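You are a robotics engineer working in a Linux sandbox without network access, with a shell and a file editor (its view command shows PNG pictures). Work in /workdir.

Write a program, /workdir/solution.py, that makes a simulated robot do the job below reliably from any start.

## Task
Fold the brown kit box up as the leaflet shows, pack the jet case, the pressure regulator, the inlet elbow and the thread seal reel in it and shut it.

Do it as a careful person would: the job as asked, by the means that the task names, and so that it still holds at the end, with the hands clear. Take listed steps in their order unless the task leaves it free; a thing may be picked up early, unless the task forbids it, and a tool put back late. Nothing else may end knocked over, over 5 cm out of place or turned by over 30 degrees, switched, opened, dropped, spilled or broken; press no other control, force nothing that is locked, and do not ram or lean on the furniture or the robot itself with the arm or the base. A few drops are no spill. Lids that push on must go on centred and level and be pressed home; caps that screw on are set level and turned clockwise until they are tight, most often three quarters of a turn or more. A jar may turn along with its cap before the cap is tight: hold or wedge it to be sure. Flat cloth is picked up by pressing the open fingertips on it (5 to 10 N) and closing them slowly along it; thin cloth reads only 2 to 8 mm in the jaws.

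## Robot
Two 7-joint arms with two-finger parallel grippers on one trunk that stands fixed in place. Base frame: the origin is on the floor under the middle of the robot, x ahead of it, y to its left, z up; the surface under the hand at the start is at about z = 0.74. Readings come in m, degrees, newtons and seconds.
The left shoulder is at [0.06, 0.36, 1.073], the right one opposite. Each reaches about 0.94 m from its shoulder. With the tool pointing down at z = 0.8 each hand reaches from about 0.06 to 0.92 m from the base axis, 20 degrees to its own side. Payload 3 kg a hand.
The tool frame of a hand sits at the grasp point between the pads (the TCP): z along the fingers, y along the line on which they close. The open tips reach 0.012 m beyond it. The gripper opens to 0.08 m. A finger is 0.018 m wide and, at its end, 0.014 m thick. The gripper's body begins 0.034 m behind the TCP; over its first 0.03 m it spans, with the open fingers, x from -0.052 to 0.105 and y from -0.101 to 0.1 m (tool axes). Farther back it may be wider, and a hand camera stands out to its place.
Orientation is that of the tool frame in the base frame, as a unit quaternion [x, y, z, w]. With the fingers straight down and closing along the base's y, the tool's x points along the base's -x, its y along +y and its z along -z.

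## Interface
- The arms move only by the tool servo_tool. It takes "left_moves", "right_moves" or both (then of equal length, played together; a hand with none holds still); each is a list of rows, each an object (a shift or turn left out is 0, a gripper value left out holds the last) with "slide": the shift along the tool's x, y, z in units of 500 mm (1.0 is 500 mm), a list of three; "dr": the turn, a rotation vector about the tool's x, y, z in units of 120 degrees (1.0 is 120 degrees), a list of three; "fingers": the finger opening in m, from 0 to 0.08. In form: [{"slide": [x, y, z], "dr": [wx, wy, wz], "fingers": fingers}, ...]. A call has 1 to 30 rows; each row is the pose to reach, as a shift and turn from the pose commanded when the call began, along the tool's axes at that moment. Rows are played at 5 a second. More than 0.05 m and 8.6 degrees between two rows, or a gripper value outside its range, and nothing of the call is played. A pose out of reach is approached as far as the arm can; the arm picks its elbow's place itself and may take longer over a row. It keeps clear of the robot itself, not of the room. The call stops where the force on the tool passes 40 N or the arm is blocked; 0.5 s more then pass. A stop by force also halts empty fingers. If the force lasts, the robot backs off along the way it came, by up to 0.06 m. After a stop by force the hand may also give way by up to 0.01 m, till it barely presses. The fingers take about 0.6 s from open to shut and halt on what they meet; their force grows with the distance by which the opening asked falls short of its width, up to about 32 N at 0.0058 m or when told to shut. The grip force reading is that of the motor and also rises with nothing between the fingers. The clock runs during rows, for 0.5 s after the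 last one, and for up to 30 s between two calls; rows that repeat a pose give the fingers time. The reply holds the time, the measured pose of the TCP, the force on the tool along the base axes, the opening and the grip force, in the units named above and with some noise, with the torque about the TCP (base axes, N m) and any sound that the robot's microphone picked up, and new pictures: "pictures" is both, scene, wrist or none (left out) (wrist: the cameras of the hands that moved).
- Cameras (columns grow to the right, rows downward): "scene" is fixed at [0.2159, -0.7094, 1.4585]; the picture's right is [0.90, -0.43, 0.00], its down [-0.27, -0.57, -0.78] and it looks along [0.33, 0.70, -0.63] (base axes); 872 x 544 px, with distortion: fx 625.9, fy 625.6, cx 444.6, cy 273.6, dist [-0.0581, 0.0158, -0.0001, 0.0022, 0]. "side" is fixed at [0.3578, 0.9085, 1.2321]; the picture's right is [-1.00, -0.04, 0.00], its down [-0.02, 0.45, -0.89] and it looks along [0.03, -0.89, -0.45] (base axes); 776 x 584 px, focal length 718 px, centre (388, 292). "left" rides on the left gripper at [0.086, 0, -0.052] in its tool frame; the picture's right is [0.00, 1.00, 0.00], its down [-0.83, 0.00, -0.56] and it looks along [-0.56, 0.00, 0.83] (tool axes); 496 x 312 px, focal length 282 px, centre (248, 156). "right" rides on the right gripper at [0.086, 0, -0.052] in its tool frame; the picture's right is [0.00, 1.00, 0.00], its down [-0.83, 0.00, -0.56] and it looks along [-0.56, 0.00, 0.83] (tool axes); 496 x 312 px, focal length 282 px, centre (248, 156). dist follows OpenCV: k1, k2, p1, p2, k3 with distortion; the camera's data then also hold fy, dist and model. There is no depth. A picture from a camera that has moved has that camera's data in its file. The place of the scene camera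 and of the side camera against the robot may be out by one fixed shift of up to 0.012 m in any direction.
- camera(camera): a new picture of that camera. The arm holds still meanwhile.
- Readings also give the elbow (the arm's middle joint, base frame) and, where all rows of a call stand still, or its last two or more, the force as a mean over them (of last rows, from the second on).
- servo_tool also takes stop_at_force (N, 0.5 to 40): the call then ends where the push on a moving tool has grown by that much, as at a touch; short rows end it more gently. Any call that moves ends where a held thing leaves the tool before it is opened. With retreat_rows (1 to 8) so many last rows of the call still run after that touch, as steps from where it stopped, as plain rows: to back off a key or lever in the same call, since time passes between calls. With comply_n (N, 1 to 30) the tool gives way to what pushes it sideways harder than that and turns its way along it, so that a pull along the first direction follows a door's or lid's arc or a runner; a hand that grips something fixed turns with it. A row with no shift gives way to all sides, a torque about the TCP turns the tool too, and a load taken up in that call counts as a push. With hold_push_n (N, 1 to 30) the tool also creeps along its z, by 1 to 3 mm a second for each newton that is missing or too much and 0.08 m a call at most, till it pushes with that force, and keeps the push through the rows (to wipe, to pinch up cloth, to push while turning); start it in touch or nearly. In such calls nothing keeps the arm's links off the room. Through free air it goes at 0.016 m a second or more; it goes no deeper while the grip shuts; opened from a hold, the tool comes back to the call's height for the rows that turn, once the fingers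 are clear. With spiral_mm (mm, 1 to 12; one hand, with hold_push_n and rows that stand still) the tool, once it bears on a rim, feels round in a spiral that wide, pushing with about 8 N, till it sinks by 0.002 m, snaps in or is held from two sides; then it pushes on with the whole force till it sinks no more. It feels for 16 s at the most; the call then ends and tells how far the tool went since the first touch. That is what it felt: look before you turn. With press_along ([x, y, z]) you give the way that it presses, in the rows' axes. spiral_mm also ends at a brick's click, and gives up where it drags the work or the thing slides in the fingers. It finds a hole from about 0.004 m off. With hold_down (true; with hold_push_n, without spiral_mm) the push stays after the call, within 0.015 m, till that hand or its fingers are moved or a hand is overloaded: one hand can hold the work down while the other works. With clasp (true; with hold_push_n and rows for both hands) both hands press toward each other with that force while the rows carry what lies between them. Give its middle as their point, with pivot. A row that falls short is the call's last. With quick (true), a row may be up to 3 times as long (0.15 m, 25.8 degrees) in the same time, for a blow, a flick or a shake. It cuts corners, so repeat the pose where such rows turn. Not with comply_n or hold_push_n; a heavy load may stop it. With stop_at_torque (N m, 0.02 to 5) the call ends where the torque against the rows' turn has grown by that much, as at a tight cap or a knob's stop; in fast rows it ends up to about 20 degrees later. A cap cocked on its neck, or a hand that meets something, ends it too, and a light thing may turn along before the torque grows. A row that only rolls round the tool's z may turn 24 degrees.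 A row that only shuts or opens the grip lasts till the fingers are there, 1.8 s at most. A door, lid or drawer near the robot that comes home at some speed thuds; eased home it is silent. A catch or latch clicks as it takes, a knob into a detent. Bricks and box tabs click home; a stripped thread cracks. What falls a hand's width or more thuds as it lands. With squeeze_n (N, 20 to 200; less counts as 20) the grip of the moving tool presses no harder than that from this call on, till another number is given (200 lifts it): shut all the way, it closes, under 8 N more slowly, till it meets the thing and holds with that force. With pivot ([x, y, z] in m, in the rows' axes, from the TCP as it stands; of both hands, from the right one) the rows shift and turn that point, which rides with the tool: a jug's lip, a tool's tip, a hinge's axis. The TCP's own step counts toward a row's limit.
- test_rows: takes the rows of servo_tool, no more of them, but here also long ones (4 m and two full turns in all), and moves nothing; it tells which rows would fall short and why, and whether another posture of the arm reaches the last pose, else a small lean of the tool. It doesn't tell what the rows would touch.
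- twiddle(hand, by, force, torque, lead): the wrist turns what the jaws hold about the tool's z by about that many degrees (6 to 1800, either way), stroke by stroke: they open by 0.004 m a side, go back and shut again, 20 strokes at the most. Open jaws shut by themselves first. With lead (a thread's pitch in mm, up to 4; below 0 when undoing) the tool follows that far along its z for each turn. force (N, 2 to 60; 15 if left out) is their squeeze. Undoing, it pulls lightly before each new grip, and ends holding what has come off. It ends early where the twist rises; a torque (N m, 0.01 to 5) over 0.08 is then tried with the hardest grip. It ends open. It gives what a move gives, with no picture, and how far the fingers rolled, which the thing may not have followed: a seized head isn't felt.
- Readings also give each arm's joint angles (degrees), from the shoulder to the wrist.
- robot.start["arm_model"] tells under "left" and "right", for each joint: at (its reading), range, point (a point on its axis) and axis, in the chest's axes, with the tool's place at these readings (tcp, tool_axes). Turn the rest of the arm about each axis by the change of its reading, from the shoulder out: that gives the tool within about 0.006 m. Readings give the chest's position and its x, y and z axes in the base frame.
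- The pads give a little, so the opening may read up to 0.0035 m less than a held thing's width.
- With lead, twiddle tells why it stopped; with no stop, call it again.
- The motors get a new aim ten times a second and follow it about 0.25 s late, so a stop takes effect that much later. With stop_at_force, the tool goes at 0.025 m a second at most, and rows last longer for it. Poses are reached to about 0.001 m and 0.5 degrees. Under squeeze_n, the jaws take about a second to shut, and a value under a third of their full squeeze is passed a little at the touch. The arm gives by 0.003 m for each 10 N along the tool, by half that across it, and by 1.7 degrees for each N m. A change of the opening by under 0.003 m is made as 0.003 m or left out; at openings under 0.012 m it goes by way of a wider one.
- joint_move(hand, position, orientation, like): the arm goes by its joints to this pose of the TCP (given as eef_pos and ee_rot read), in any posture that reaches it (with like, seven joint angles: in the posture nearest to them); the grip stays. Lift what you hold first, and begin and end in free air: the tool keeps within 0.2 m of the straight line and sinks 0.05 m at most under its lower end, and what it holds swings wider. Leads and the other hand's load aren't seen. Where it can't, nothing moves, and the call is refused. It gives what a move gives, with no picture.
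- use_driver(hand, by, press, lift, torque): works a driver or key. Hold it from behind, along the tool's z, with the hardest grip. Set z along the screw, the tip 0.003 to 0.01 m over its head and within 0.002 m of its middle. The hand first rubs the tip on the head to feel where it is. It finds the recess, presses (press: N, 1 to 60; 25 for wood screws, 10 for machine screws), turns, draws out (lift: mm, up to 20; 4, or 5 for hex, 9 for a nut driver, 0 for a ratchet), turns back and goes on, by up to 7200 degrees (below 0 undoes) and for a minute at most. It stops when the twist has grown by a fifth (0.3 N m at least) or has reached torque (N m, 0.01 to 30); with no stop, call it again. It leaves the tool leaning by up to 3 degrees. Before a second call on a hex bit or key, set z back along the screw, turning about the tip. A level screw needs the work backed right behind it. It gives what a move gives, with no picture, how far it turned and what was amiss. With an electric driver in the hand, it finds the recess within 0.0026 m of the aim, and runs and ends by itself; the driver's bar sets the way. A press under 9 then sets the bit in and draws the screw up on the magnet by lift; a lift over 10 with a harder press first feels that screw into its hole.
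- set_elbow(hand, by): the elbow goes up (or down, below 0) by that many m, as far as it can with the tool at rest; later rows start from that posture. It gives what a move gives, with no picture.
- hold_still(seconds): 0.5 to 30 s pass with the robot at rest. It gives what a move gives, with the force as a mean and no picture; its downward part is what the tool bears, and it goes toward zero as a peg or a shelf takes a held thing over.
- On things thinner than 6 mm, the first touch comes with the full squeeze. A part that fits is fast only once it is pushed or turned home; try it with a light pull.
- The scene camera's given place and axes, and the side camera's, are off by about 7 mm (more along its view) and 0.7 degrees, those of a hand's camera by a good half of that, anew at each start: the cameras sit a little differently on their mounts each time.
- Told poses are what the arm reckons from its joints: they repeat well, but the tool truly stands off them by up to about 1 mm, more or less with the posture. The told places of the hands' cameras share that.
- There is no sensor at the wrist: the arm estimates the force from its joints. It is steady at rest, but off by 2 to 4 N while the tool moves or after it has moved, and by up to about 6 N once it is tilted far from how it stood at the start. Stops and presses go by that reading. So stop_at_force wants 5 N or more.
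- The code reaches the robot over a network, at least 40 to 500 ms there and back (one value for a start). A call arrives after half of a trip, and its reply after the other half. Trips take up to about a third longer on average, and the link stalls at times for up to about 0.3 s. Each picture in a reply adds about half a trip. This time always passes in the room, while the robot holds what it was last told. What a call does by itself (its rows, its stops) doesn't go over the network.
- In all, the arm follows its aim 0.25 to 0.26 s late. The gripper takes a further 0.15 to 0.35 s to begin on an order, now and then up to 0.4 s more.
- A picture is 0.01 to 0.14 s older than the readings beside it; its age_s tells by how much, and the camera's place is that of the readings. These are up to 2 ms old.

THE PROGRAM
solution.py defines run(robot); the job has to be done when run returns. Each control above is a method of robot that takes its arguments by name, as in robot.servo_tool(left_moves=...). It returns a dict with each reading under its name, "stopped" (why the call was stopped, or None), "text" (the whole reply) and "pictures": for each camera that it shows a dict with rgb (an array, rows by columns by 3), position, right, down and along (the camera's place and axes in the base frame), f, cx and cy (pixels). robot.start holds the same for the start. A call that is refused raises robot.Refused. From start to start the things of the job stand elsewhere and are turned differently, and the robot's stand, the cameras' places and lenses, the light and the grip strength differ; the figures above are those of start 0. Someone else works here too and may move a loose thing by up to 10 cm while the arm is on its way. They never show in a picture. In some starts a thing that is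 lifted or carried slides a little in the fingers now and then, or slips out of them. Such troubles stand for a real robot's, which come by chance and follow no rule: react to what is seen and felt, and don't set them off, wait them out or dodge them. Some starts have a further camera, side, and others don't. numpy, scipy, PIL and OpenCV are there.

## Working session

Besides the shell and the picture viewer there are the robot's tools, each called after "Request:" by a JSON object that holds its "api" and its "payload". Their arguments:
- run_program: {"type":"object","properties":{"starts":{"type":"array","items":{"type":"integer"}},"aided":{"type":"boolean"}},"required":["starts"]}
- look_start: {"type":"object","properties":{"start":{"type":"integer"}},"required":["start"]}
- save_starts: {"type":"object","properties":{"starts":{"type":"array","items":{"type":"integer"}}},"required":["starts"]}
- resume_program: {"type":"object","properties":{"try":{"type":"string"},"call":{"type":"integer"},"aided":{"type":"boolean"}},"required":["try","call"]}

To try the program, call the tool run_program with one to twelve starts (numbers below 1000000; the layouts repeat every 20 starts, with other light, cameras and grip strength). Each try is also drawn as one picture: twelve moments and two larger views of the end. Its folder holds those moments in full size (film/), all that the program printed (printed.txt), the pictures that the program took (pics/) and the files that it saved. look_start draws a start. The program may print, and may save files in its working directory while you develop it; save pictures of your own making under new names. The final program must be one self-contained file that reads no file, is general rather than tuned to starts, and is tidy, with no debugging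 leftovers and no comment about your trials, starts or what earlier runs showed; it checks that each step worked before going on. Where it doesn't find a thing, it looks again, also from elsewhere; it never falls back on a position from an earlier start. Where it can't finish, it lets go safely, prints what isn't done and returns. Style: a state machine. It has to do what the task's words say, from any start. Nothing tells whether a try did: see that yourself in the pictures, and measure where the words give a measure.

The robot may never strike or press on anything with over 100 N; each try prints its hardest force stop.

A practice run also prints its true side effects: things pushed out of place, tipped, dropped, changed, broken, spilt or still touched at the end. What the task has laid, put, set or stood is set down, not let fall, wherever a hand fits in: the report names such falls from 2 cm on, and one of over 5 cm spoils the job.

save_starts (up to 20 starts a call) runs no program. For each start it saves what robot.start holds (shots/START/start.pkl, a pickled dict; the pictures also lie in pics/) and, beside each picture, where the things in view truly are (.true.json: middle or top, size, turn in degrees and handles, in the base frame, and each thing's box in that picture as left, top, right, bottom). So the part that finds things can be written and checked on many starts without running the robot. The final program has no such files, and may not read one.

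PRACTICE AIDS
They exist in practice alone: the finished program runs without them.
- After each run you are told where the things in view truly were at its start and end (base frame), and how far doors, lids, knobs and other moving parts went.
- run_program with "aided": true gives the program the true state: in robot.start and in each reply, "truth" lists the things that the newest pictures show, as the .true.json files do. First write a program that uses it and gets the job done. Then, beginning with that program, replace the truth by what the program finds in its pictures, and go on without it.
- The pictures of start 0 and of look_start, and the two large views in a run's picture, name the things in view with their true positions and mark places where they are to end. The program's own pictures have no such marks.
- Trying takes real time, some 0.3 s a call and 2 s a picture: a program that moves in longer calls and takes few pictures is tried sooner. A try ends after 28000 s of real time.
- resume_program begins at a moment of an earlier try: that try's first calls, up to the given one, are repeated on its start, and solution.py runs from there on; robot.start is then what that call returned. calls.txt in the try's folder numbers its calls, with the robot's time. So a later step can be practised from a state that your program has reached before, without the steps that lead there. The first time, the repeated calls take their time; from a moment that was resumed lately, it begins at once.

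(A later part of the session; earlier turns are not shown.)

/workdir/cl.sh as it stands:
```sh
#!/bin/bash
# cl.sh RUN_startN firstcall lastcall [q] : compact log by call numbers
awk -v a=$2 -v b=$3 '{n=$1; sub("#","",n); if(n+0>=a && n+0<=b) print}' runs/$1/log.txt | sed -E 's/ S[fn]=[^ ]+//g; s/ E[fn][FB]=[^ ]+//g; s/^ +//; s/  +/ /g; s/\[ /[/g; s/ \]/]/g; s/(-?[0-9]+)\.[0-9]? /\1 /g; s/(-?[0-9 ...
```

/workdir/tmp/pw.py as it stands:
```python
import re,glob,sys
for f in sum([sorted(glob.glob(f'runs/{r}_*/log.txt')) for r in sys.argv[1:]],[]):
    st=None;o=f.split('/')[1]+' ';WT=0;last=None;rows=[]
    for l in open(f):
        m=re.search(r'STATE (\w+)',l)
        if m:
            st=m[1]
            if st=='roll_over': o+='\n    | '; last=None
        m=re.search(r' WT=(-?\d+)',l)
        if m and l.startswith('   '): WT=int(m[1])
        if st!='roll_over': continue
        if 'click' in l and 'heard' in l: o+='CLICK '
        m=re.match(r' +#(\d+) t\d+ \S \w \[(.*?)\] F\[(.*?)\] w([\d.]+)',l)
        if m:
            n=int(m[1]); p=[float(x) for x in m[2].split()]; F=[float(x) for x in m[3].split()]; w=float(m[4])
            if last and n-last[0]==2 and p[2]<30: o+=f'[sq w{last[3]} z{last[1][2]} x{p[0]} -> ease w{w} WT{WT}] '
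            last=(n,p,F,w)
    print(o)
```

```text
truly, at the start (base frame, m): brown kit box middle [0.631, -0.043, 0.741], turned 21.0 degrees; jet case middle [0.503, -0.292, 0.75], turned -107.0 degrees; brown kit box inside top [0.631, -0.042, 0.742], turned 21.0 degrees; pressure regulator middle [0.718, -0.318, 0.751], turned -6.0 degrees; inlet elbow middle [0.501, 0.358, 0.75], turned 65.0 degrees; thread seal reel middle [0.634, 0.318, 0.749], turned -111.0 degrees; brown kit box left front ear middle [0.555, -0.184, 0.741], turned to -0.0 degrees (shut 90.0, open 0.0); brown kit box left side middle [0.517, -0.086, 0.741], turned to 0.0 degrees (shut 90.0, open 0.0); brown kit box front wall middle [0.668, -0.14, 0.741], turned to -0.0 degrees (shut 90.0, open 0.0); brown kit box wall top middle [0.678, -0.166, 0.741], turned to -0.0 degrees (shut 90.0, open 0.0); brown kit box inner wall middle [0.688, -0.192, 0.741], turned to -0.0 degrees (shut 90.0, open 0.0); brown kit box left back ear middle [0.481, 0.01, 0.741], turned to 0.0 degrees (shut 90.0, open 0.0); brown kit box right lid wing middle [0.663, 0.189, 0.741], turned to 0.0 degrees (shut 90.0, open 0.0); brown kit box lid flap middle [0.526, 0.235, 0.741], turned to 0.0 degrees (shut 90.0, open 0.0); brown kit box lid middle [0.559, 0.146, 0.741], turned to 0.0 degrees (shut 90.0, open 0.0); brown kit box back wall middle [0.594, 0.053, 0.741], turned to -0.0 degrees (shut 90.0, open 0.0)
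truly, at the end (base frame, m): brown kit box middle [0.551, -0.06, 0.741], turned 0.0 degrees; jet case middle [0.504, -0.082, 0.752], turned 180.0 degrees; brown kit box inside top [0.551, -0.059, 0.742], turned 0.0 degrees; pressure regulator middle [0.594, -0.082, 0.753], turned 0.0 degrees; inlet elbow middle [0.51, -0.024, 0.753], turned 0.0 degrees; thread seal reel middle [0.586, -0.022, 0.751], turned -142.0 degrees; brown kit box wall top middle [0.551, -0.136, 0.792], turned to 91.7 degrees (shut 90.0, open 0.0); brown kit box left front ear middle [0.484, -0.135, 0.766], turned to 89.6 degrees (shut 90.0, open 0.0); brown kit box front wall middle [0.551, -0.138, 0.767], turned to 89.4 degrees (shut 90.0, open 0.0); brown kit box lid flap middle [0.551, -0.128, 0.771], turned to 87.5 degrees (shut 90.0, open 0.0); brown kit box inner wall middle [0.551, -0.132, 0.767], turned to 87.4 degrees (shut 90.0, open 0.0); brown kit box right front ear middle [0.618, -0.136, 0.766], turned to 89.6 degrees (shut 90.0, open 0.0); brown kit box lid middle [0.551, -0.054, 0.792], turned to 92.3 degrees (shut 90.0, open 0.0)
truly, parts that move: brown kit box left front ear turns from 90 (shut) to 0 (open) degrees: -0 at the start, -63.1 to 156 on the way, 89.6 at the end; brown kit box left side turns from 90 (shut) to 0 (open) degrees: 0 at the start, 0 to 160.8 on the way, 89.9 at the end; brown kit box front wall turns from 90 (shut) to 0 (open) degrees: -0 at the start, -0.2 to 90.5 on the way, 89.4 at the end; brown kit box wall top turns from 90 (shut) to 0 (open) degrees: -0 at the start, -0 to 98.2 on the way, 91.7 at the end; brown kit box inner wall turns from 90 (shut) to 0 (open) degrees: -0 at the start, -0 to 106.5 on the way, 87.4 at the end; brown kit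 box left back ear turns from 90 (shut) to 0 (open) degrees: 0 at the start, -63.5 to 155.4 on the way, 89.5 at the end; brown kit box right lid wing turns from 90 (shut) to 0 (open) degrees: 0 at the start, 0 to 168.5 on the way, 96.4 at the end; brown kit box lid flap turns from 90 (shut) to 0 (open) degrees: 0 at the start, -0.2 to 104.2 on the way, 87.5 at the end
The box is folded, packed and shut.

start 110: the program ran to its end; ended at 994 s after 513 calls; force stops 0; side effects: none; picture: runs/086_start110/film.png
truly, at the start (base frame, m): brown kit box middle [0.592, -0.036, 0.741], turned 31.0 degrees; jet case middle [0.696, -0.349, 0.75], turned 170.0 degrees; brown kit box inside top [0.592, -0.034, 0.742], turned 31.0 degrees; pressure regulator middle [0.547, -0.353, 0.751], turned -10.0 degrees; inlet elbow middle [0.49, 0.46, 0.75], turned 79.0 degrees; thread seal reel middle [0.587, 0.353, 0.749], turned -93.0 degrees; brown kit box left front ear middle [0.543, -0.188, 0.741], turned to -0.0 degrees (shut 90.0, open 0.0); brown kit box inner wall middle [0.676, -0.171, 0.741], turned to -0.0 degrees (shut 90.0, open 0.0); brown kit box wall top middle [0.661, -0.148, 0.741], turned to -0.0 degrees (shut 90.0, open 0.0); brown kit box front wall middle [0.646, -0.124, 0.741], turned to -0.0 degrees (shut 90.0, open 0.0); brown kit box right lid wing middle [0.58, 0.198, 0.741], turned to 0.0 degrees (shut 90.0, open 0.0); brown kit box left side middle [0.489, -0.099, 0.741], turned to 0.0 degrees (shut 90.0, open 0.0); brown kit box lid flap middle [0.437, 0.218, 0.741], turned to 0.0 degrees (shut 90.0, open 0.0); brown kit box lid middle [0.487, 0.137, 0.741], turned to 0.0 degrees (shut 90.0, open 0.0); brown kit box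 right back ear middle [0.642, 0.115, 0.741], turned to 0.0 degrees (shut 90.0, open 0.0); brown kit box right front ear middle [0.751, -0.061, 0.741], turned to -0.0 degrees (shut 90.0, open 0.0)
truly, at the end (base frame, m): brown kit box middle [0.54, -0.056, 0.741], turned 1.0 degrees; jet case middle [0.495, -0.079, 0.752], turned -179.0 degrees; brown kit box inside top [0.54, -0.054, 0.742], turned 1.0 degrees; pressure regulator middle [0.583, -0.076, 0.753], turned 1.0 degrees; inlet elbow middle [0.499, -0.022, 0.753], turned 1.0 degrees; thread seal reel middle [0.575, -0.017, 0.751], turned -127.0 degrees; brown kit box wall top middle [0.541, -0.131, 0.792], turned to 95.0 degrees (shut 90.0, open 0.0); brown kit box left front ear middle [0.474, -0.132, 0.767], turned to 89.6 degrees (shut 90.0, open 0.0); brown kit box front wall middle [0.541, -0.134, 0.767], turned to 89.5 degrees (shut 90.0, open 0.0); brown kit box inner wall middle [0.541, -0.128, 0.766], turned to 84.2 degrees (shut 90.0, open 0.0); brown kit box lid flap middle [0.541, -0.124, 0.769], turned to 86.7 degrees (shut 90.0, open 0.0); brown kit box right front ear middle [0.608, -0.13, 0.766], turned to 89.6 degrees (shut 90.0, open 0.0)
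truly, parts that move: brown kit box left front ear turns from 90 (shut) to 0 (open) degrees: -0 at the start, -60.4 to 156.5 on the way, 89.6 at the end; brown kit box inner wall turns from 90 (shut) to 0 (open) degrees: -0 at the start, -0 to 102.9 on the way, 84.2 at the end; brown kit box wall top turns from 90 (shut) to 0 (open) degrees: -0 at the start, -0 to 98.1 on the way, 95 at the end; brown kit box front wall turns from 90 (shut) to 0 (open) degrees: -0 at the start, -0.2 to 90.5 on the way, 89.5 at the end; brown kit box right lid wing turns from 90 (shut) to 0 (open) degrees: 0 at the start, 0 to 172 on the way, 98.4 at the end; brown kit box left side turns from 90 (shut) to 0 (open) degrees: 0 at the start, 0 to 160.1 on the way, 89.7 at the end; brown kit box lid flap turns from 90 (shut) to 0 (open) degrees: 0 at the start, -0.2 to 107 on the way, 86.7 at the end; brown kit box lid turns from 90 (shut) to 0 (open) degrees: 0 at the start, -4.5 to 93.1 on the way, 93.1 at the end
The box is folded, packed and shut.

start 111: the program ran to its end; ended at 878 s after 492 calls; force stops 0; side effects: none; picture: runs/086_start111/film.png
truly, at the start (base frame, m): brown kit box middle [0.464, -0.205, 0.741], turned 12.0 degrees; jet case middle [0.557, -0.441, 0.75], turned -37.0 degrees; brown kit box inside top [0.464, -0.204, 0.742], turned 12.0 degrees; pressure regulator middle [0.636, -0.524, 0.751], turned -25.0 degrees; inlet elbow middle [0.367, 0.133, 0.75], turned 15.0 degrees; thread seal reel middle [0.689, -0.032, 0.749], turned -25.0 degrees; brown kit box inner wall middle [0.498, -0.361, 0.741], turned to -0.0 degrees (shut 90.0, open 0.0); brown kit box right lid wing middle [0.53, 0.019, 0.741], turned to 0.0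 degrees (shut 90.0, open 0.0); brown kit box lid middle [0.422, -0.007, 0.741], turned to 0.0 degrees (shut 90.0, open 0.0); brown kit box left front ear middle [0.368, -0.333, 0.741], turned to -0.0 degrees (shut 90.0, open 0.0); brown kit box wall top middle [0.492, -0.334, 0.741], turned to -0.0 degrees (shut 90.0, open 0.0); brown kit box right back ear middle [0.561, -0.079, 0.741], turned to 0.0 degrees (shut 90.0, open 0.0); brown kit box back wall middle [0.443, -0.104, 0.741], turned to -0.0 degrees (shut 90.0, open 0.0); brown kit box lid flap middle [0.402, 0.085, 0.741], turned to 0.0 degrees (shut 90.0, open 0.0); brown kit box front wall middle [0.486, -0.307, 0.741], turned to -0.0 degrees (shut 90.0, open 0.0); brown kit box left lid wing middle [0.312, -0.028, 0.741], turned to 0.0 degrees (shut 90.0, open 0.0)
truly, at the end (base frame, m): brown kit box middle [0.542, -0.052, 0.741], turned 2.0 degrees; jet case middle [0.498, -0.077, 0.752], turned 2.0 degrees; brown kit box inside top [0.542, -0.051, 0.742], turned 2.0 degrees; pressure regulator middle [0.588, -0.073, 0.753], turned 2.0 degrees; inlet elbow middle [0.501, -0.018, 0.753], turned 2.0 degrees; thread seal reel middle [0.578, -0.014, 0.751], turned -53.0 degrees; brown kit box wall top middle [0.545, -0.128, 0.792], turned to 89.3 degrees (shut 90.0, open 0.0); brown kit box left front ear middle [0.478, -0.13, 0.766], turned to 89.6 degrees (shut 90.0, open 0.0); brown kit box front wall middle [0.546, -0.13, 0.767], turned to 89.4 degrees (shut 90.0, open 0.0); brown kit box lid flap middle [0.545, -0.12, 0.772], turned to 87.6 degrees (shut 90.0, open 0.0); brown kit box inner wall middle [0.545, -0.124, 0.767], turned to 89.8 degrees (shut 90.0, open 0.0); brown kit box right front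 ear middle [0.613, -0.125, 0.767], turned to 89.6 degrees (shut 90.0, open 0.0)
truly, parts that move: brown kit box inner wall turns from 90 (shut) to 0 (open) degrees: -0 at the start, -0 to 107.8 on the way, 89.8 at the end; brown kit box right lid wing turns from 90 (shut) to 0 (open) degrees: 0 at the start, 0 to 169.2 on the way, 94.4 at the end; brown kit box lid turns from 90 (shut) to 0 (open) degrees: 0 at the start, -4.2 to 92.1 on the way, 92.1 at the end; brown kit box left front ear turns from 90 (shut) to 0 (open) degrees: -0 at the start, -61.1 to 156.4 on the way, 89.6 at the end; brown kit box wall top turns from 90 (shut) to 0 (open) degrees: -0 at the start, -0 to 97.9 on the way, 89.3 at the end; brown kit box right back ear turns from 90 (shut) to 0 (open) degrees: 0 at the start, -46.2 to 155.4 on the way, 89.4 at the end; brown kit box back wall turns from 90 (shut) to 0 (open) degrees: -0 at the start, -0.4 to 90.5 on the way, 87.5 at the end; brown kit box lid flap turns from 90 (shut) to 0 (open) degrees: 0 at the start, -0.2 to 104.5 on the way, 87.6 at the end
The box is folded, packed and shut.
```

```bash
cd /workdir; for s in 101 102 106 108; do echo "== $s"; grep "TROUBLE" runs/086_start$s/log.txt | cut -c1-130; done; for s in 100 101 102 103 104 105 106 107 108 109 110 111; do grep "fit" runs/086_start$s/log.txt | tail -2 | sed -E 's/.*(back=[^ ]+ lid=[^ ]+).*/\1/' | tr '\n' '|'; echo; done; python3 tmp/pw.py 086 | cut -c1-200
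```

```text
== 101
#439 t867 TROUBLE pack the thread seal reel is not between the fingers ['pack', 'pick']
== 102
#36 t43 TROUBLE clear a finger met something by the thread seal reel ['clear', 'pick']
#249 t400 TROUBLE roll_over the inner wall does not close on the ears ['roll_over', 'press_wall_top']
#457 t754 TROUBLE flap the card is not between the fingers ['flap', 'take_flap', 'pinch_card']
#530 t882 TROUBLE pack stopped in row 15 (left hand): the held thing left the tool; the commanded pose is now the measured one ['p
== 106
#485 t834 TROUBLE pack the thread seal reel is not between the fingers ['pack', 'pick']
== 108
#24 t28 TROUBLE clear the inlet elbow is not between the fingers ['clear', 'pick']
#375 t645 TROUBLE wings a panel does not come off the table ['wings', 'raise_edge', 'expect']
back=87 lid=92/92|back=89/88 lid=92/92|
back=87 lid=92/94|back=88/88 lid=92/94|
back=87 lid=92/93|back=88/88 lid=92/93|
back=87 lid=92/92|back=88/88 lid=92/92|
back=87 lid=92/92|back=88/88 lid=92/92|
back=87 lid=92/92|back=88/88 lid=92/92|
back=87 lid=92/92|back=88/88 lid=92/92|
back=87 lid=92/92|back=88/88 lid=92/92|
back=88 lid=92/92|back=88/88 lid=92/92|
back=87 lid=92/92|back=88/88 lid=92/92|
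back=87 lid=92/93|back=88/88 lid=92/93|
back=88 lid=92/92|back=89/88 lid=92/92|
086_start100 
    | [sq w7.5 z23.2 x0.2 -> ease w7.5 WT71] [sq w7.7 z23.1 x0.1 -> ease w7.7 WT71] CLICK [sq w9.0 z21.5 x-0.0 -> ease w9.0 WT83] 
086_start101 
    | [sq w7.9 z22.4 x-1.1 -> ease w7.9 WT84] CLICK [sq w10.1 z21.4 x-0.3 -> ease w10.1 WT89] 
086_start102 
    | [sq w17.8 z23.4 x0.3 -> ease w79.9 WT83] CLICK 
    | [sq w8.1 z21.4 x-0.4 -> ease w8.1 WT85] [sq w8.6 z21.1 x-1.2 -> ease w8.9 WT90] 
086_start103 
    | [sq w8.1 z21.6 x0.6 -> ease w8.1 WT83] CLICK [sq w10.0 z21.5 x0.2 -> ease w10.0 WT89] 
086_start104 
    | [sq w7.6 z21.4 x0.1 -> ease w7.6 WT76] CLICK [sq w9.6 z20.8 x-0.0 -> ease w9.6 WT84] 
086_start105 
    | [sq w7.9 z22.3 x0.6 -> ease w7.9 WT81] CLICK [sq w9.1 z20.9 x0.3 -> ease w9.1 WT90] 
086_start106 
    | [sq w7.6 z21.9 x0.3 -> ease w7.6 WT72] [sq w7.7 z21.8 x0.1 -> ease w7.7 WT72] CLICK [sq w9.5 z21.3 x0.8 -> ease w9.5 WT83] 
086_start107 
    | [sq w8.1 z22.0 x-0.3 -> ease w8.1 WT82] CLICK [sq w9.9 z21.2 x-0.7 -> ease w9.9 WT88] 
086_start108 
    | [sq w7.8 z22.7 x0.1 -> ease w7.8 WT74] CLICK [sq w9.7 z21.6 x0.0 -> ease w9.7 WT84] 
086_start109 
    | [sq w7.8 z21.3 x0.9 -> ease w7.9 WT81] CLICK [sq w9.3 z21.0 x0.5 -> ease w9.3 WT89] 
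086_start110 
    | [sq w7.8 z22.6 x0.3 -> ease w7.8 WT77] CLICK [sq w8.9 z21.5 x-0.1 -> ease w8.9 WT90] 
086_start111 
    | [sq w8.5 z22.2 x-0.2 -> ease w8.5 WT71] CLICK [sq w10.0 z20.9 x-0.8 -> ease w10.0 WT84] 
```

```bash
cd /workdir && W=170 ./cl.sh 086_start102 236 262; echo ...; W=170 ./cl.sh 086_start102 436 458; echo; W=170 ./cl.sh 086_start108 332 392 | grep -v "^#[0-9]* s r .*F\[-\?[0-2] -\?[0-2] -\?[0-3]\] w[0-9]*$" | head -50
```

```text
#236 s r [-0 -199 182] F[-0 0 1] w0
#238 s r [-69 -169 182] F[0 0 1] w0
#239 fit n326 sh0.000 (0.538,-0.059,1.1) err(-1.0,-1.5,0.1) tilt0 front=23 top=46 inner=-0/2
#239 STATE roll_over
#240 s r [-0 -195 48] F[1 2 -0] w59
#241 s r [-0 -62 52] F[0 -0 1] w52 WT=84 IW=10 FW=89
#242 s l [0 124 26] F[-1 -0 -1] w79
#243 s r [0 -71 24] F[1 0 7] w23 IW=61 WT=98
#244 s r [1 -71 23] F[0 3 7] w22 B[0.54, -0.062, 0.741]1.0
#245 s r [0 -73 23] F[0 1 6] w20 IW=71 WT=92
#246 s r [0 -73 23] F[1 0 6] w18 IW=80 WT=85
#247 s r [0 -73 23] F[1 0 6] w18
#248 s r [0 -73 23] F[1 0 5] w17 IW=83 WT=83
#249 TROUBLE roll_over the inner wall does not close on the ears ['roll_over', 'press_wall_top']
#250 s l [0 124 26] F[-0 -1 -1] w79 IW=86
#251 s l [-50 478 300] F[-0 0 0] w79 B[0.539, -0.058, 0.741]1 IW=97
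#251 txt ['heard: click, click']
#252 s r [0 -75 20] F[0 1 2] w79
#253 s r [-65 -359 300] F[1 -1 1] w79
#254 t r [-64 -359 300] F[1 -1 1] w79
#254 txt ['right hand out of reach, approached as far as the arm can: row 1']
#255 j r [-64 -360 300] F[1 0 2] w79
#256 s l [-32 357 430] F[-4 -1 -0] w0
#256 s r [-42 -240 429] F[-0 -0 0] w0
#257 s l [-31 358 430] F[-4 0 0] w0
#260 s l [-11 359 410] F[-0 0 -2] w0
#260 s r [-22 -241 410] F[1 1 1] w0
#262 fit n1033 sh0.000 (0.537,-0.058,0.5) err(-1.6,-0.4,-0.5) tilt0 front=85/90 top=73/84 inner=-2/96
#262 STATE front_wall
...
#436 s r [-9 153 46] F[1 0 1] w79
#437 s r [-11 153 44] F[1 1 1] w79
#438 s r [-11 154 17] F[-3 -1 15] w79 B[0.543, -0.055, 0.749]2.0
#439 s r [-11 154 17] F[-4 -3 20] w79
#440 s r [-11 154 17] F[-5 -3 22] w79
#441 s l [-0 330 142] F[-1 -0 -1] w0
#442 fit n120 sh0.000 (0.543,-0.054,1.9) err(0.1,1.1,-0.1) tilt6 front=87 top=88 inner=91/89 back=0/6 flap=14/13 Wf=99/98 Wn=98/97
#443 s l [49 297 26] F[0 -0 1] w59
#444 s l [49 294 14] F[1 3 4] w60
#445 s l [50 286 13] F[-0 1 2] w60
#446 s l [50 285 14] F[1 5 2] w61
#447 s l [50 284 13] F[0 10 3] w62
#448 s l [51 283 14] F[0 15 3] w62
#449 s l [49 296 62] F[-0 0 0] w59 LF=25
#450 s l [-0 330 143] F[-0 0 0] w0
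#451 fit n121 sh0.000 (0.543,-0.055,1.7) err(-0.2,1.5,-0.3) tilt6 front=87 top=88 inner=91/89 back=0/6 flap=24/25 Wf=99/98 Wn=98/97
#452 s l [49 297 17] F[-2 1 0] w60
#453 s l [49 247 46] F[1 2 1] w60 LF=87
#454 s l [49 276 31] F[0 0 0] w30 LF=66
#455 s l [50 277 31] F[-0 1 1] w8 LF=81
#456 s r [-12 151 21] F[0 1 0] w79 B[0.542, -0.06, 0.748]1 LF=73
#457 s l [50 276 31] F[-0 -0 0] w7
#457 TROUBLE flap the card is not between the fingers ['flap', 'take_flap', 'pinch_card']
#458 s l [50 276 31] F[-0 -0 0] w79 LF=43

#333 s r [-96 208 14] F[-12 -1 4] w80
#334 s r [-96 208 14] F[-18 -0 5] w80
#335 s r [-102 207 62] F[0 -0 -0] w79 B[0.549, -0.062, 0.746]0.0
#337 fit n80 sh0.000 (0.551,-0.061,0.1) err(1.7,1.3,0.1) tilt4 front=89 top=88/89 inner=91 back=0/6 lid=0/-3 Wf=97/97
#340 s r [-101 207 14] F[-3 -1 4] w80 B[0.549, -0.061, 0.749]0.0
#341 s r [-101 207 14] F[-23 -8 10] w80
#345 fit n84 sh0.000 (0.550,-0.061,0.1) err(1.4,0.6,0.1) tilt4 front=89 top=88/89 inner=91/90 back=0/6 lid=0/-2 Wf=97/97
#347 s r [-100 208 14] F[-5 -0 3] w80
#348 s r [-100 208 13] F[-24 -7 8] w80
#351 fit n88 sh0.000 (0.550,-0.061,0.0) err(1.0,0.8,0.0) tilt4 front=89 top=88/89 inner=91/90 back=0/6 lid=0/-2 Wf=97/97
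#353 s r [-100 209 14] F[-5 -0 5] w80
#354 s r [-100 209 14] F[-23 -6 8] w80
#357 fit n84 sh0.000 (0.550,-0.061,0.0) err(0.9,0.8,0.0) tilt4 front=89 top=88/89 inner=91/90 back=0/6 lid=0/-2 Wf=97/97
#359 s r [-100 208 14] F[-4 0 1] w79
#360 s r [-100 208 14] F[-23 -6 7] w80
#363 fit n85 sh0.000 (0.550,-0.061,-0.1) err(0.6,0.6,-0.1) tilt4 front=89 top=88/89 inner=91/90 back=0/6 lid=0/-2 Wf=97/97
#365 s r [-100 208 14] F[-3 -0 1] w80
#366 s r [-100 208 14] F[-22 -4 7] w80
#369 fit n88 sh0.000 (0.550,-0.061,-0.0) err(2.1,0.5,-0.0) tilt4 front=89 top=88/89 inner=91/90 back=0/6 lid=0/-2 Wf=97/97 Wn=2/0
#371 s r [-100 207 14] F[-6 -1 3] w80
#372 s r [-100 207 13] F[-25 -7 8] w80
#375 fit n86 sh0.000 (0.550,-0.061,-0.0) err(2.3,-0.3,-0.0) tilt4 front=89 top=88/89 inner=91/90 back=0/6 lid=0/-2 Wf=97/97
#375 TROUBLE wings a panel does not come off the table ['wings', 'raise_edge', 'expect']
#378 t r [-69 -359 300] F[-0 -1 0] w79
#378 txt ['right hand out of reach, approached as far as the arm can: row 1']
#379 j r [-70 -359 299] F[-0 0 0] w79
#380 s l [-0 309 17] F[-1 -1 26] w80
#381 s l [-2 308 22] F[-1 -1 2] w79 LF=10
#382 s l [-69 481 300] F[1 -0 -0] w79 B[0.548, -0.062, 0.741]0 LF=14
#383 s l [-69 481 299] F[1 -0 -0] w79
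#384 j l [-69 480 300] F[0 -1 0] w79
#385 s l [-70 481 299] F[-0 -1 1] w79
#386 s l [-51 362 429] F[-0 1 2] w0
#387 s l [-51 361 430] F[-1 2 1] w0
#390 s l [-30 360 411] F[-0 1 0] w0
#392 fit n917 sh0.000 (0.546,-0.063,-0.5) err(-1.8,-0.8,-0.5) tilt0 front=87/89 top=88/89 inner=91/90 back=5 lid=-3/-2 flap=8/14 Wf=92/97
#392 STATE wings
```

```bash
cd /workdir && W=190 ./cl.sh 086_start108 305 344 q | sed -E 's/front=[^ ]+ top=[^ ]+ inner=[^ ]+//'; echo ...; W=190 ./cl.sh 086_start108 396 425 q| sed -E 's/front=[^ ]+ top=[^ ]+ inner=[^ ]+//'
```

```text
#305 s r [101 209 62] F[-1 1 0] w79 q[49 67 -17 54 19 63 -57] B[0.541, -0.062, 0.747]-1 RLW=7
#306 s r [39 90 173] F[-0 1 -1] w0 q[57 31 -23 102 16 50 -64]
#307 fit n69 sh0.000 (0.543,-0.061,-1.2) err(1.6,0.7,-0.2) tilt5  back=0/6 lid=0/-2 Wf=8/7
#308 s r [103 208 25] F[0 1 1] w79 q[48 70 -15 53 18 60 -55]
#309 s r [100 208 14] F[2 1 4] w79 q[50 71 -17 53 21 59 -56]
#310 s r [93 208 14] F[8 1 3] w80 q[51 69 -17 57 21 57 -56]
#311 s r [93 208 15] F[13 1 3] w80 q[51 69 -18 58 21 57 -56] RLW=10
#312 s r [91 206 15] F[16 1 2] w80 q[51 68 -18 59 21 56 -56]
#313 s r [91 206 17] F[18 0 3] w80 q[51 68 -18 60 21 56 -56] B[0.538, -0.062, 0.749]-2 RLW=12
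#314 s r [102 208 62] F[0 -0 -1] w79 q[50 66 -17 56 19 62 -56] B[0.538, -0.062, 0.744]-2 RLW=30 L=-4
#315 s r [40 90 172] F[0 1 0] w0 q[57 31 -24 103 16 50 -62]
#316 fit n72 sh0.000 (0.541,-0.062,-1.1) err(2.0,0.2,0.9) tilt2  back=0/5 lid=0/-4 Wf=28/30
#317 s r [103 208 16] F[0 -0 -0] w79 q[49 71 -17 53 20 60 -56]
#318 s r [53 208 46] F[1 -0 2] w80 q[55 58 -17 74 20 52 -56] RLW=89 L=-2
#319 s r [26 208 30] F[1 -1 4] w80 q[57 56 -16 80 20 48 -55] B[0.539, -0.062, 0.748]-2 RLW=152
#320 s r [22 208 28] F[4 -0 3] w80 q[58 56 -18 80 22 48 -56] RLW=159
#321 s r [22 208 26] F[2 0 3] w79 q[58 56 -18 80 22 48 -56] RLW=162
#322 s r [22 208 24] F[1 0 2] w79 q[58 56 -18 80 22 48 -56] RLW=165
#323 s r [22 208 22] F[0 -0 3] w79 q[58 57 -17 80 22 48 -56] RLW=169
#324 s r [22 208 20] F[-0 0 3] w79 q[58 57 -17 80 22 48 -56] RLW=172
#326 s r [78 208 77] F[0 -0 -0] w79 q[53 59 -17 67 19 58 -56] RLW=97
#327 s r [40 90 172] F[0 -0 -0] w0 q[58 30 -24 103 16 50 -62]
#328 fit n79 sh0.000 (0.542,-0.062,-0.7) err(2.0,0.3,1.3) tilt4  back=0/5 lid=0/-2 Wf=97/97
#329 s r [-39 90 173] F[0 0 0] w0 q[66 21 -26 118 13 44 -56]
#330 fit n84 sh0.000 (0.541,-0.061,-1.2) err(1.0,0.7,0.8) tilt4  back=0/5 lid=0/-2 Wf=97/97
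#331 s r [-103 208 26] F[-0 0 1] w79 q[69 43 -16 106 18 32 -47]
#332 s r [-99 207 14] F[-1 1 1] w79 q[69 45 -16 105 19 32 -47]
#333 s r [-96 208 14] F[-12 -1 4] w80 q[68 46 -16 104 18 32 -47]
#334 s r [-96 208 14] F[-18 -0 5] w80 q[68 46 -16 104 18 32 -48]
#335 s r [-102 207 62] F[0 -0 -0] w79 q[71 39 -18 107 17 35 -46] B[0.549, -0.062, 0.746]0.0
#336 s r [-40 90 172] F[1 1 -0] w0 q[65 21 -25 118 13 43 -56]
#337 fit n80 sh0.000 (0.551,-0.061,0.1) err(1.7,1.3,0.1) tilt4  back=0/6 lid=0/-3 Wf=97/97
#338 s r [-103 209 27] F[1 -0 -0] w79 q[68 44 -16 105 17 33 -48]
#339 s r [-103 207 25] F[-0 0 -1] w79 q[68 44 -16 106 17 32 -48]
#340 s r [-101 207 14] F[-3 -1 4] w80 q[69 45 -16 104 19 32 -49] B[0.549, -0.061, 0.749]0.0
#341 s r [-101 207 14] F[-23 -8 10] w80 q[69 46 -16 104 19 32 -49]
#342 s r [-102 206 60] F[0 0 -1] w79 q[69 39 -17 107 16 35 -47]
#343 s r [-40 88 171] F[-2 0 1] w0 q[63 22 -23 117 12 44 -58]
#344 s r [-39 91 171] F[-1 -0 0] w0 q[63 22 -23 117 12 44 -57]
...
#396 s r [-0 -66 109] F[1 2 0] w80 q[-11 23 31 132 59 29 -126]
#397 s r [-0 -74 68] F[-2 2 16] w80 q[-12 29 31 130 61 25 -131]
#398 s r [-0 -74 68] F[-3 2 22] w80 q[-12 29 31 130 61 25 -131]
#399 s l [-6 286 121] F[-0 -0 0] w80 q[9 13 5 138 27 28 44]
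#400 s l [-1 287 80] F[-1 -0 0] w80 q[10 20 4 136 40 26 67]
#401 s l [0 287 79] F[-1 -1 1] w80 q[10 20 4 135 40 26 67]
#402 s l [-0 309 17] F[-6 -4 18] w80 q[-11 33 16 129 64 36 34] LF=1
#403 s l [-0 309 17] F[-9 -4 27] w80 q[-11 33 16 129 64 36 34]
#404 s r [-1 -76 74] F[-0 1 -0] w80 q[-12 28 31 131 60 26 -130]
#405 s r [38 90 171] F[-0 -0 1] w0 q[32 29 5 103 -4 49 -51] BW=2
#406 s r [39 90 171] F[-0 -1 0] w0 q[31 29 5 103 -3 49 -51]
#407 fit n79 sh0.000 (0.550,-0.063,0.3) err(1.2,-0.5,0.3) tilt0  back=0/2 lid=0/-3 Wf=96/97 Wn=2/0
#408 s r [-40 90 171] F[-0 -1 0] w0 q[34 20 7 117 -4 43 -47]
#409 fit n87 sh0.000 (0.549,-0.062,-0.3) err(-0.5,-0.3,-0.3) tilt0  back=0/2 lid=0/-3 Wf=96/97 Wn=2/0
#410 s r [-103 208 25] F[2 -0 -0] w80 q[47 42 6 106 -9 31 -30]
#411 s r [-100 209 14] F[-2 -0 4] w80 q[47 44 5 105 -10 30 -30] B[0.549, -0.062, 0.745]0.0
#412 s r [-93 208 15] F[-4 -0 5] w80 q[47 44 5 104 -10 31 -31]
#413 s r [-93 208 14] F[-11 -3 8] w80 q[47 44 6 104 -10 31 -31] B[0.552, -0.062, 0.746]0.0
#414 s r [-91 208 14] F[-16 -2 8] w80 q[46 45 6 103 -10 32 -32]
#415 s r [-91 208 14] F[-18 -5 9] w80 q[46 45 6 103 -10 32 -32] B[0.555, -0.061, 0.746]0.0
#416 s r [-102 208 61] F[-0 -1 -0] w80 q[46 38 7 107 -9 34 -31] B[0.561, -0.06, 0.744]1 LLW=5
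#417 s r [-39 90 171] F[0 0 0] w0 q[33 20 8 118 -4 43 -46]
#418 fit n87 sh0.000 (0.561,-0.060,1.2) err(-0.3,0.3,0.2) tilt2  back=0/4 lid=0/-3 Wf=96/97 Wn=5/5
#419 s r [-102 208 25] F[0 1 -0] w80 q[46 43 6 105 -10 32 -32]
#420 s r [-101 208 14] F[-3 0 4] w80 q[46 44 6 104 -10 31 -32] B[0.561, -0.06, 0.747]1 BW=4
#421 s r [-94 209 14] F[-8 1 5] w80 q[46 45 6 103 -10 32 -33]
#422 s r [-94 209 14] F[-13 -0 7] w80 q[46 45 6 103 -10 32 -33] LLW=8
#423 s r [-93 209 14] F[-20 -3 9] w80 q[46 45 6 102 -10 32 -33]
#424 s r [-101 207 61] F[0 -0 0] w80 q[45 38 7 106 -10 35 -32] B[0.565, -0.059, 0.743]2 LLW=29 L=-4
#425 s r [-39 90 171] F[-0 0 1] w0 q[32 21 9 116 -4 44 -48]
```

```bash
cd /workdir && W=190 ./cl.sh 086_start101 433 452 | grep -E "parts|TROUBLE|#43[6-9]" ; echo; W=190 ./cl.sh 086_start106 479 498 | grep -E "parts|TROUBLE|#48[2-5]"; echo; W=190 ./cl.sh 086_start108 18 38| grep -E "parts|TROUBLE|#2[1-4] "; echo;  W=190 ./cl.sh 086_start102 30 52 | grep -E "parts|TROUBLE|#3[4-6] "; grep parts runs/086_start101/log.txt | tail -4 | cut -c1-200
```

```text
#436 parts reel(0.705,0.339,0)err[0 0]0
#437 s l [239 393 41] F[-0 -0 1] w73
#438 s l [239 394 20] F[-0 -0 2] w73
#439 s l [239 394 20] F[-0 -0 2] w0
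#439 TROUBLE pack the thread seal reel is not between the fingers ['pack', 'pick']

#482 parts reel(0.407,0.489,0)err[1 -0]0
#483 s l [-22 552 42] F[-1 -0 0] w74
#484 s l [-23 551 20] F[-1 -2 2] w74
#485 s l [-23 552 21] F[-1 -2 2] w0
#485 TROUBLE pack the thread seal reel is not between the fingers ['pack', 'pick']

#21 parts elbow(0.570,0.204,212)err[0 -3]-6
#22 s l [3 353 42] F[-0 1 0] w66
#23 s l [3 353 19] F[-0 2 1] w66
#24 s l [2 353 19] F[-1 0 0] w0
#24 TROUBLE clear the inlet elbow is not between the fingers ['clear', 'pick']
#36 parts elbow(0.648,0.230,222)err[2 -3]-3
#38 parts elbow(0.646,0.230,218)err[1 -3]-7

#34 parts reel(0.591,0.226,0)err[0 0]0
#35 s l [-11 392 43] F[-1 -1 -0] w73
#36 s l [-11 392 30] F[-0 0 1] w73
#36 txt ["stopped in row 5 (left hand): the force on the tool changed by as much as was asked; the commanded pose now lies on the row's line, as far along as the tool got"]
#36 TROUBLE clear a finger met something by the thread seal reel ['clear', 'pick']
#50 parts reel(0.626,0.292,0)err[-0 -0]0
#52 parts reel(0.626,0.291,0)err[-0 -0]0
#457 t899   parts
#457 t899   parts
#463 t906   parts regulator(0.508,-0.074,90)err[0.3 2.5]-90 case(0.417,-0.077,2)err[-1.2  1.9]2 reel(0.686,0.413,0)err[1.3 1.9]0
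#466 t912   parts reel(0.685,0.412,0)err[0.2 0.7]0
```

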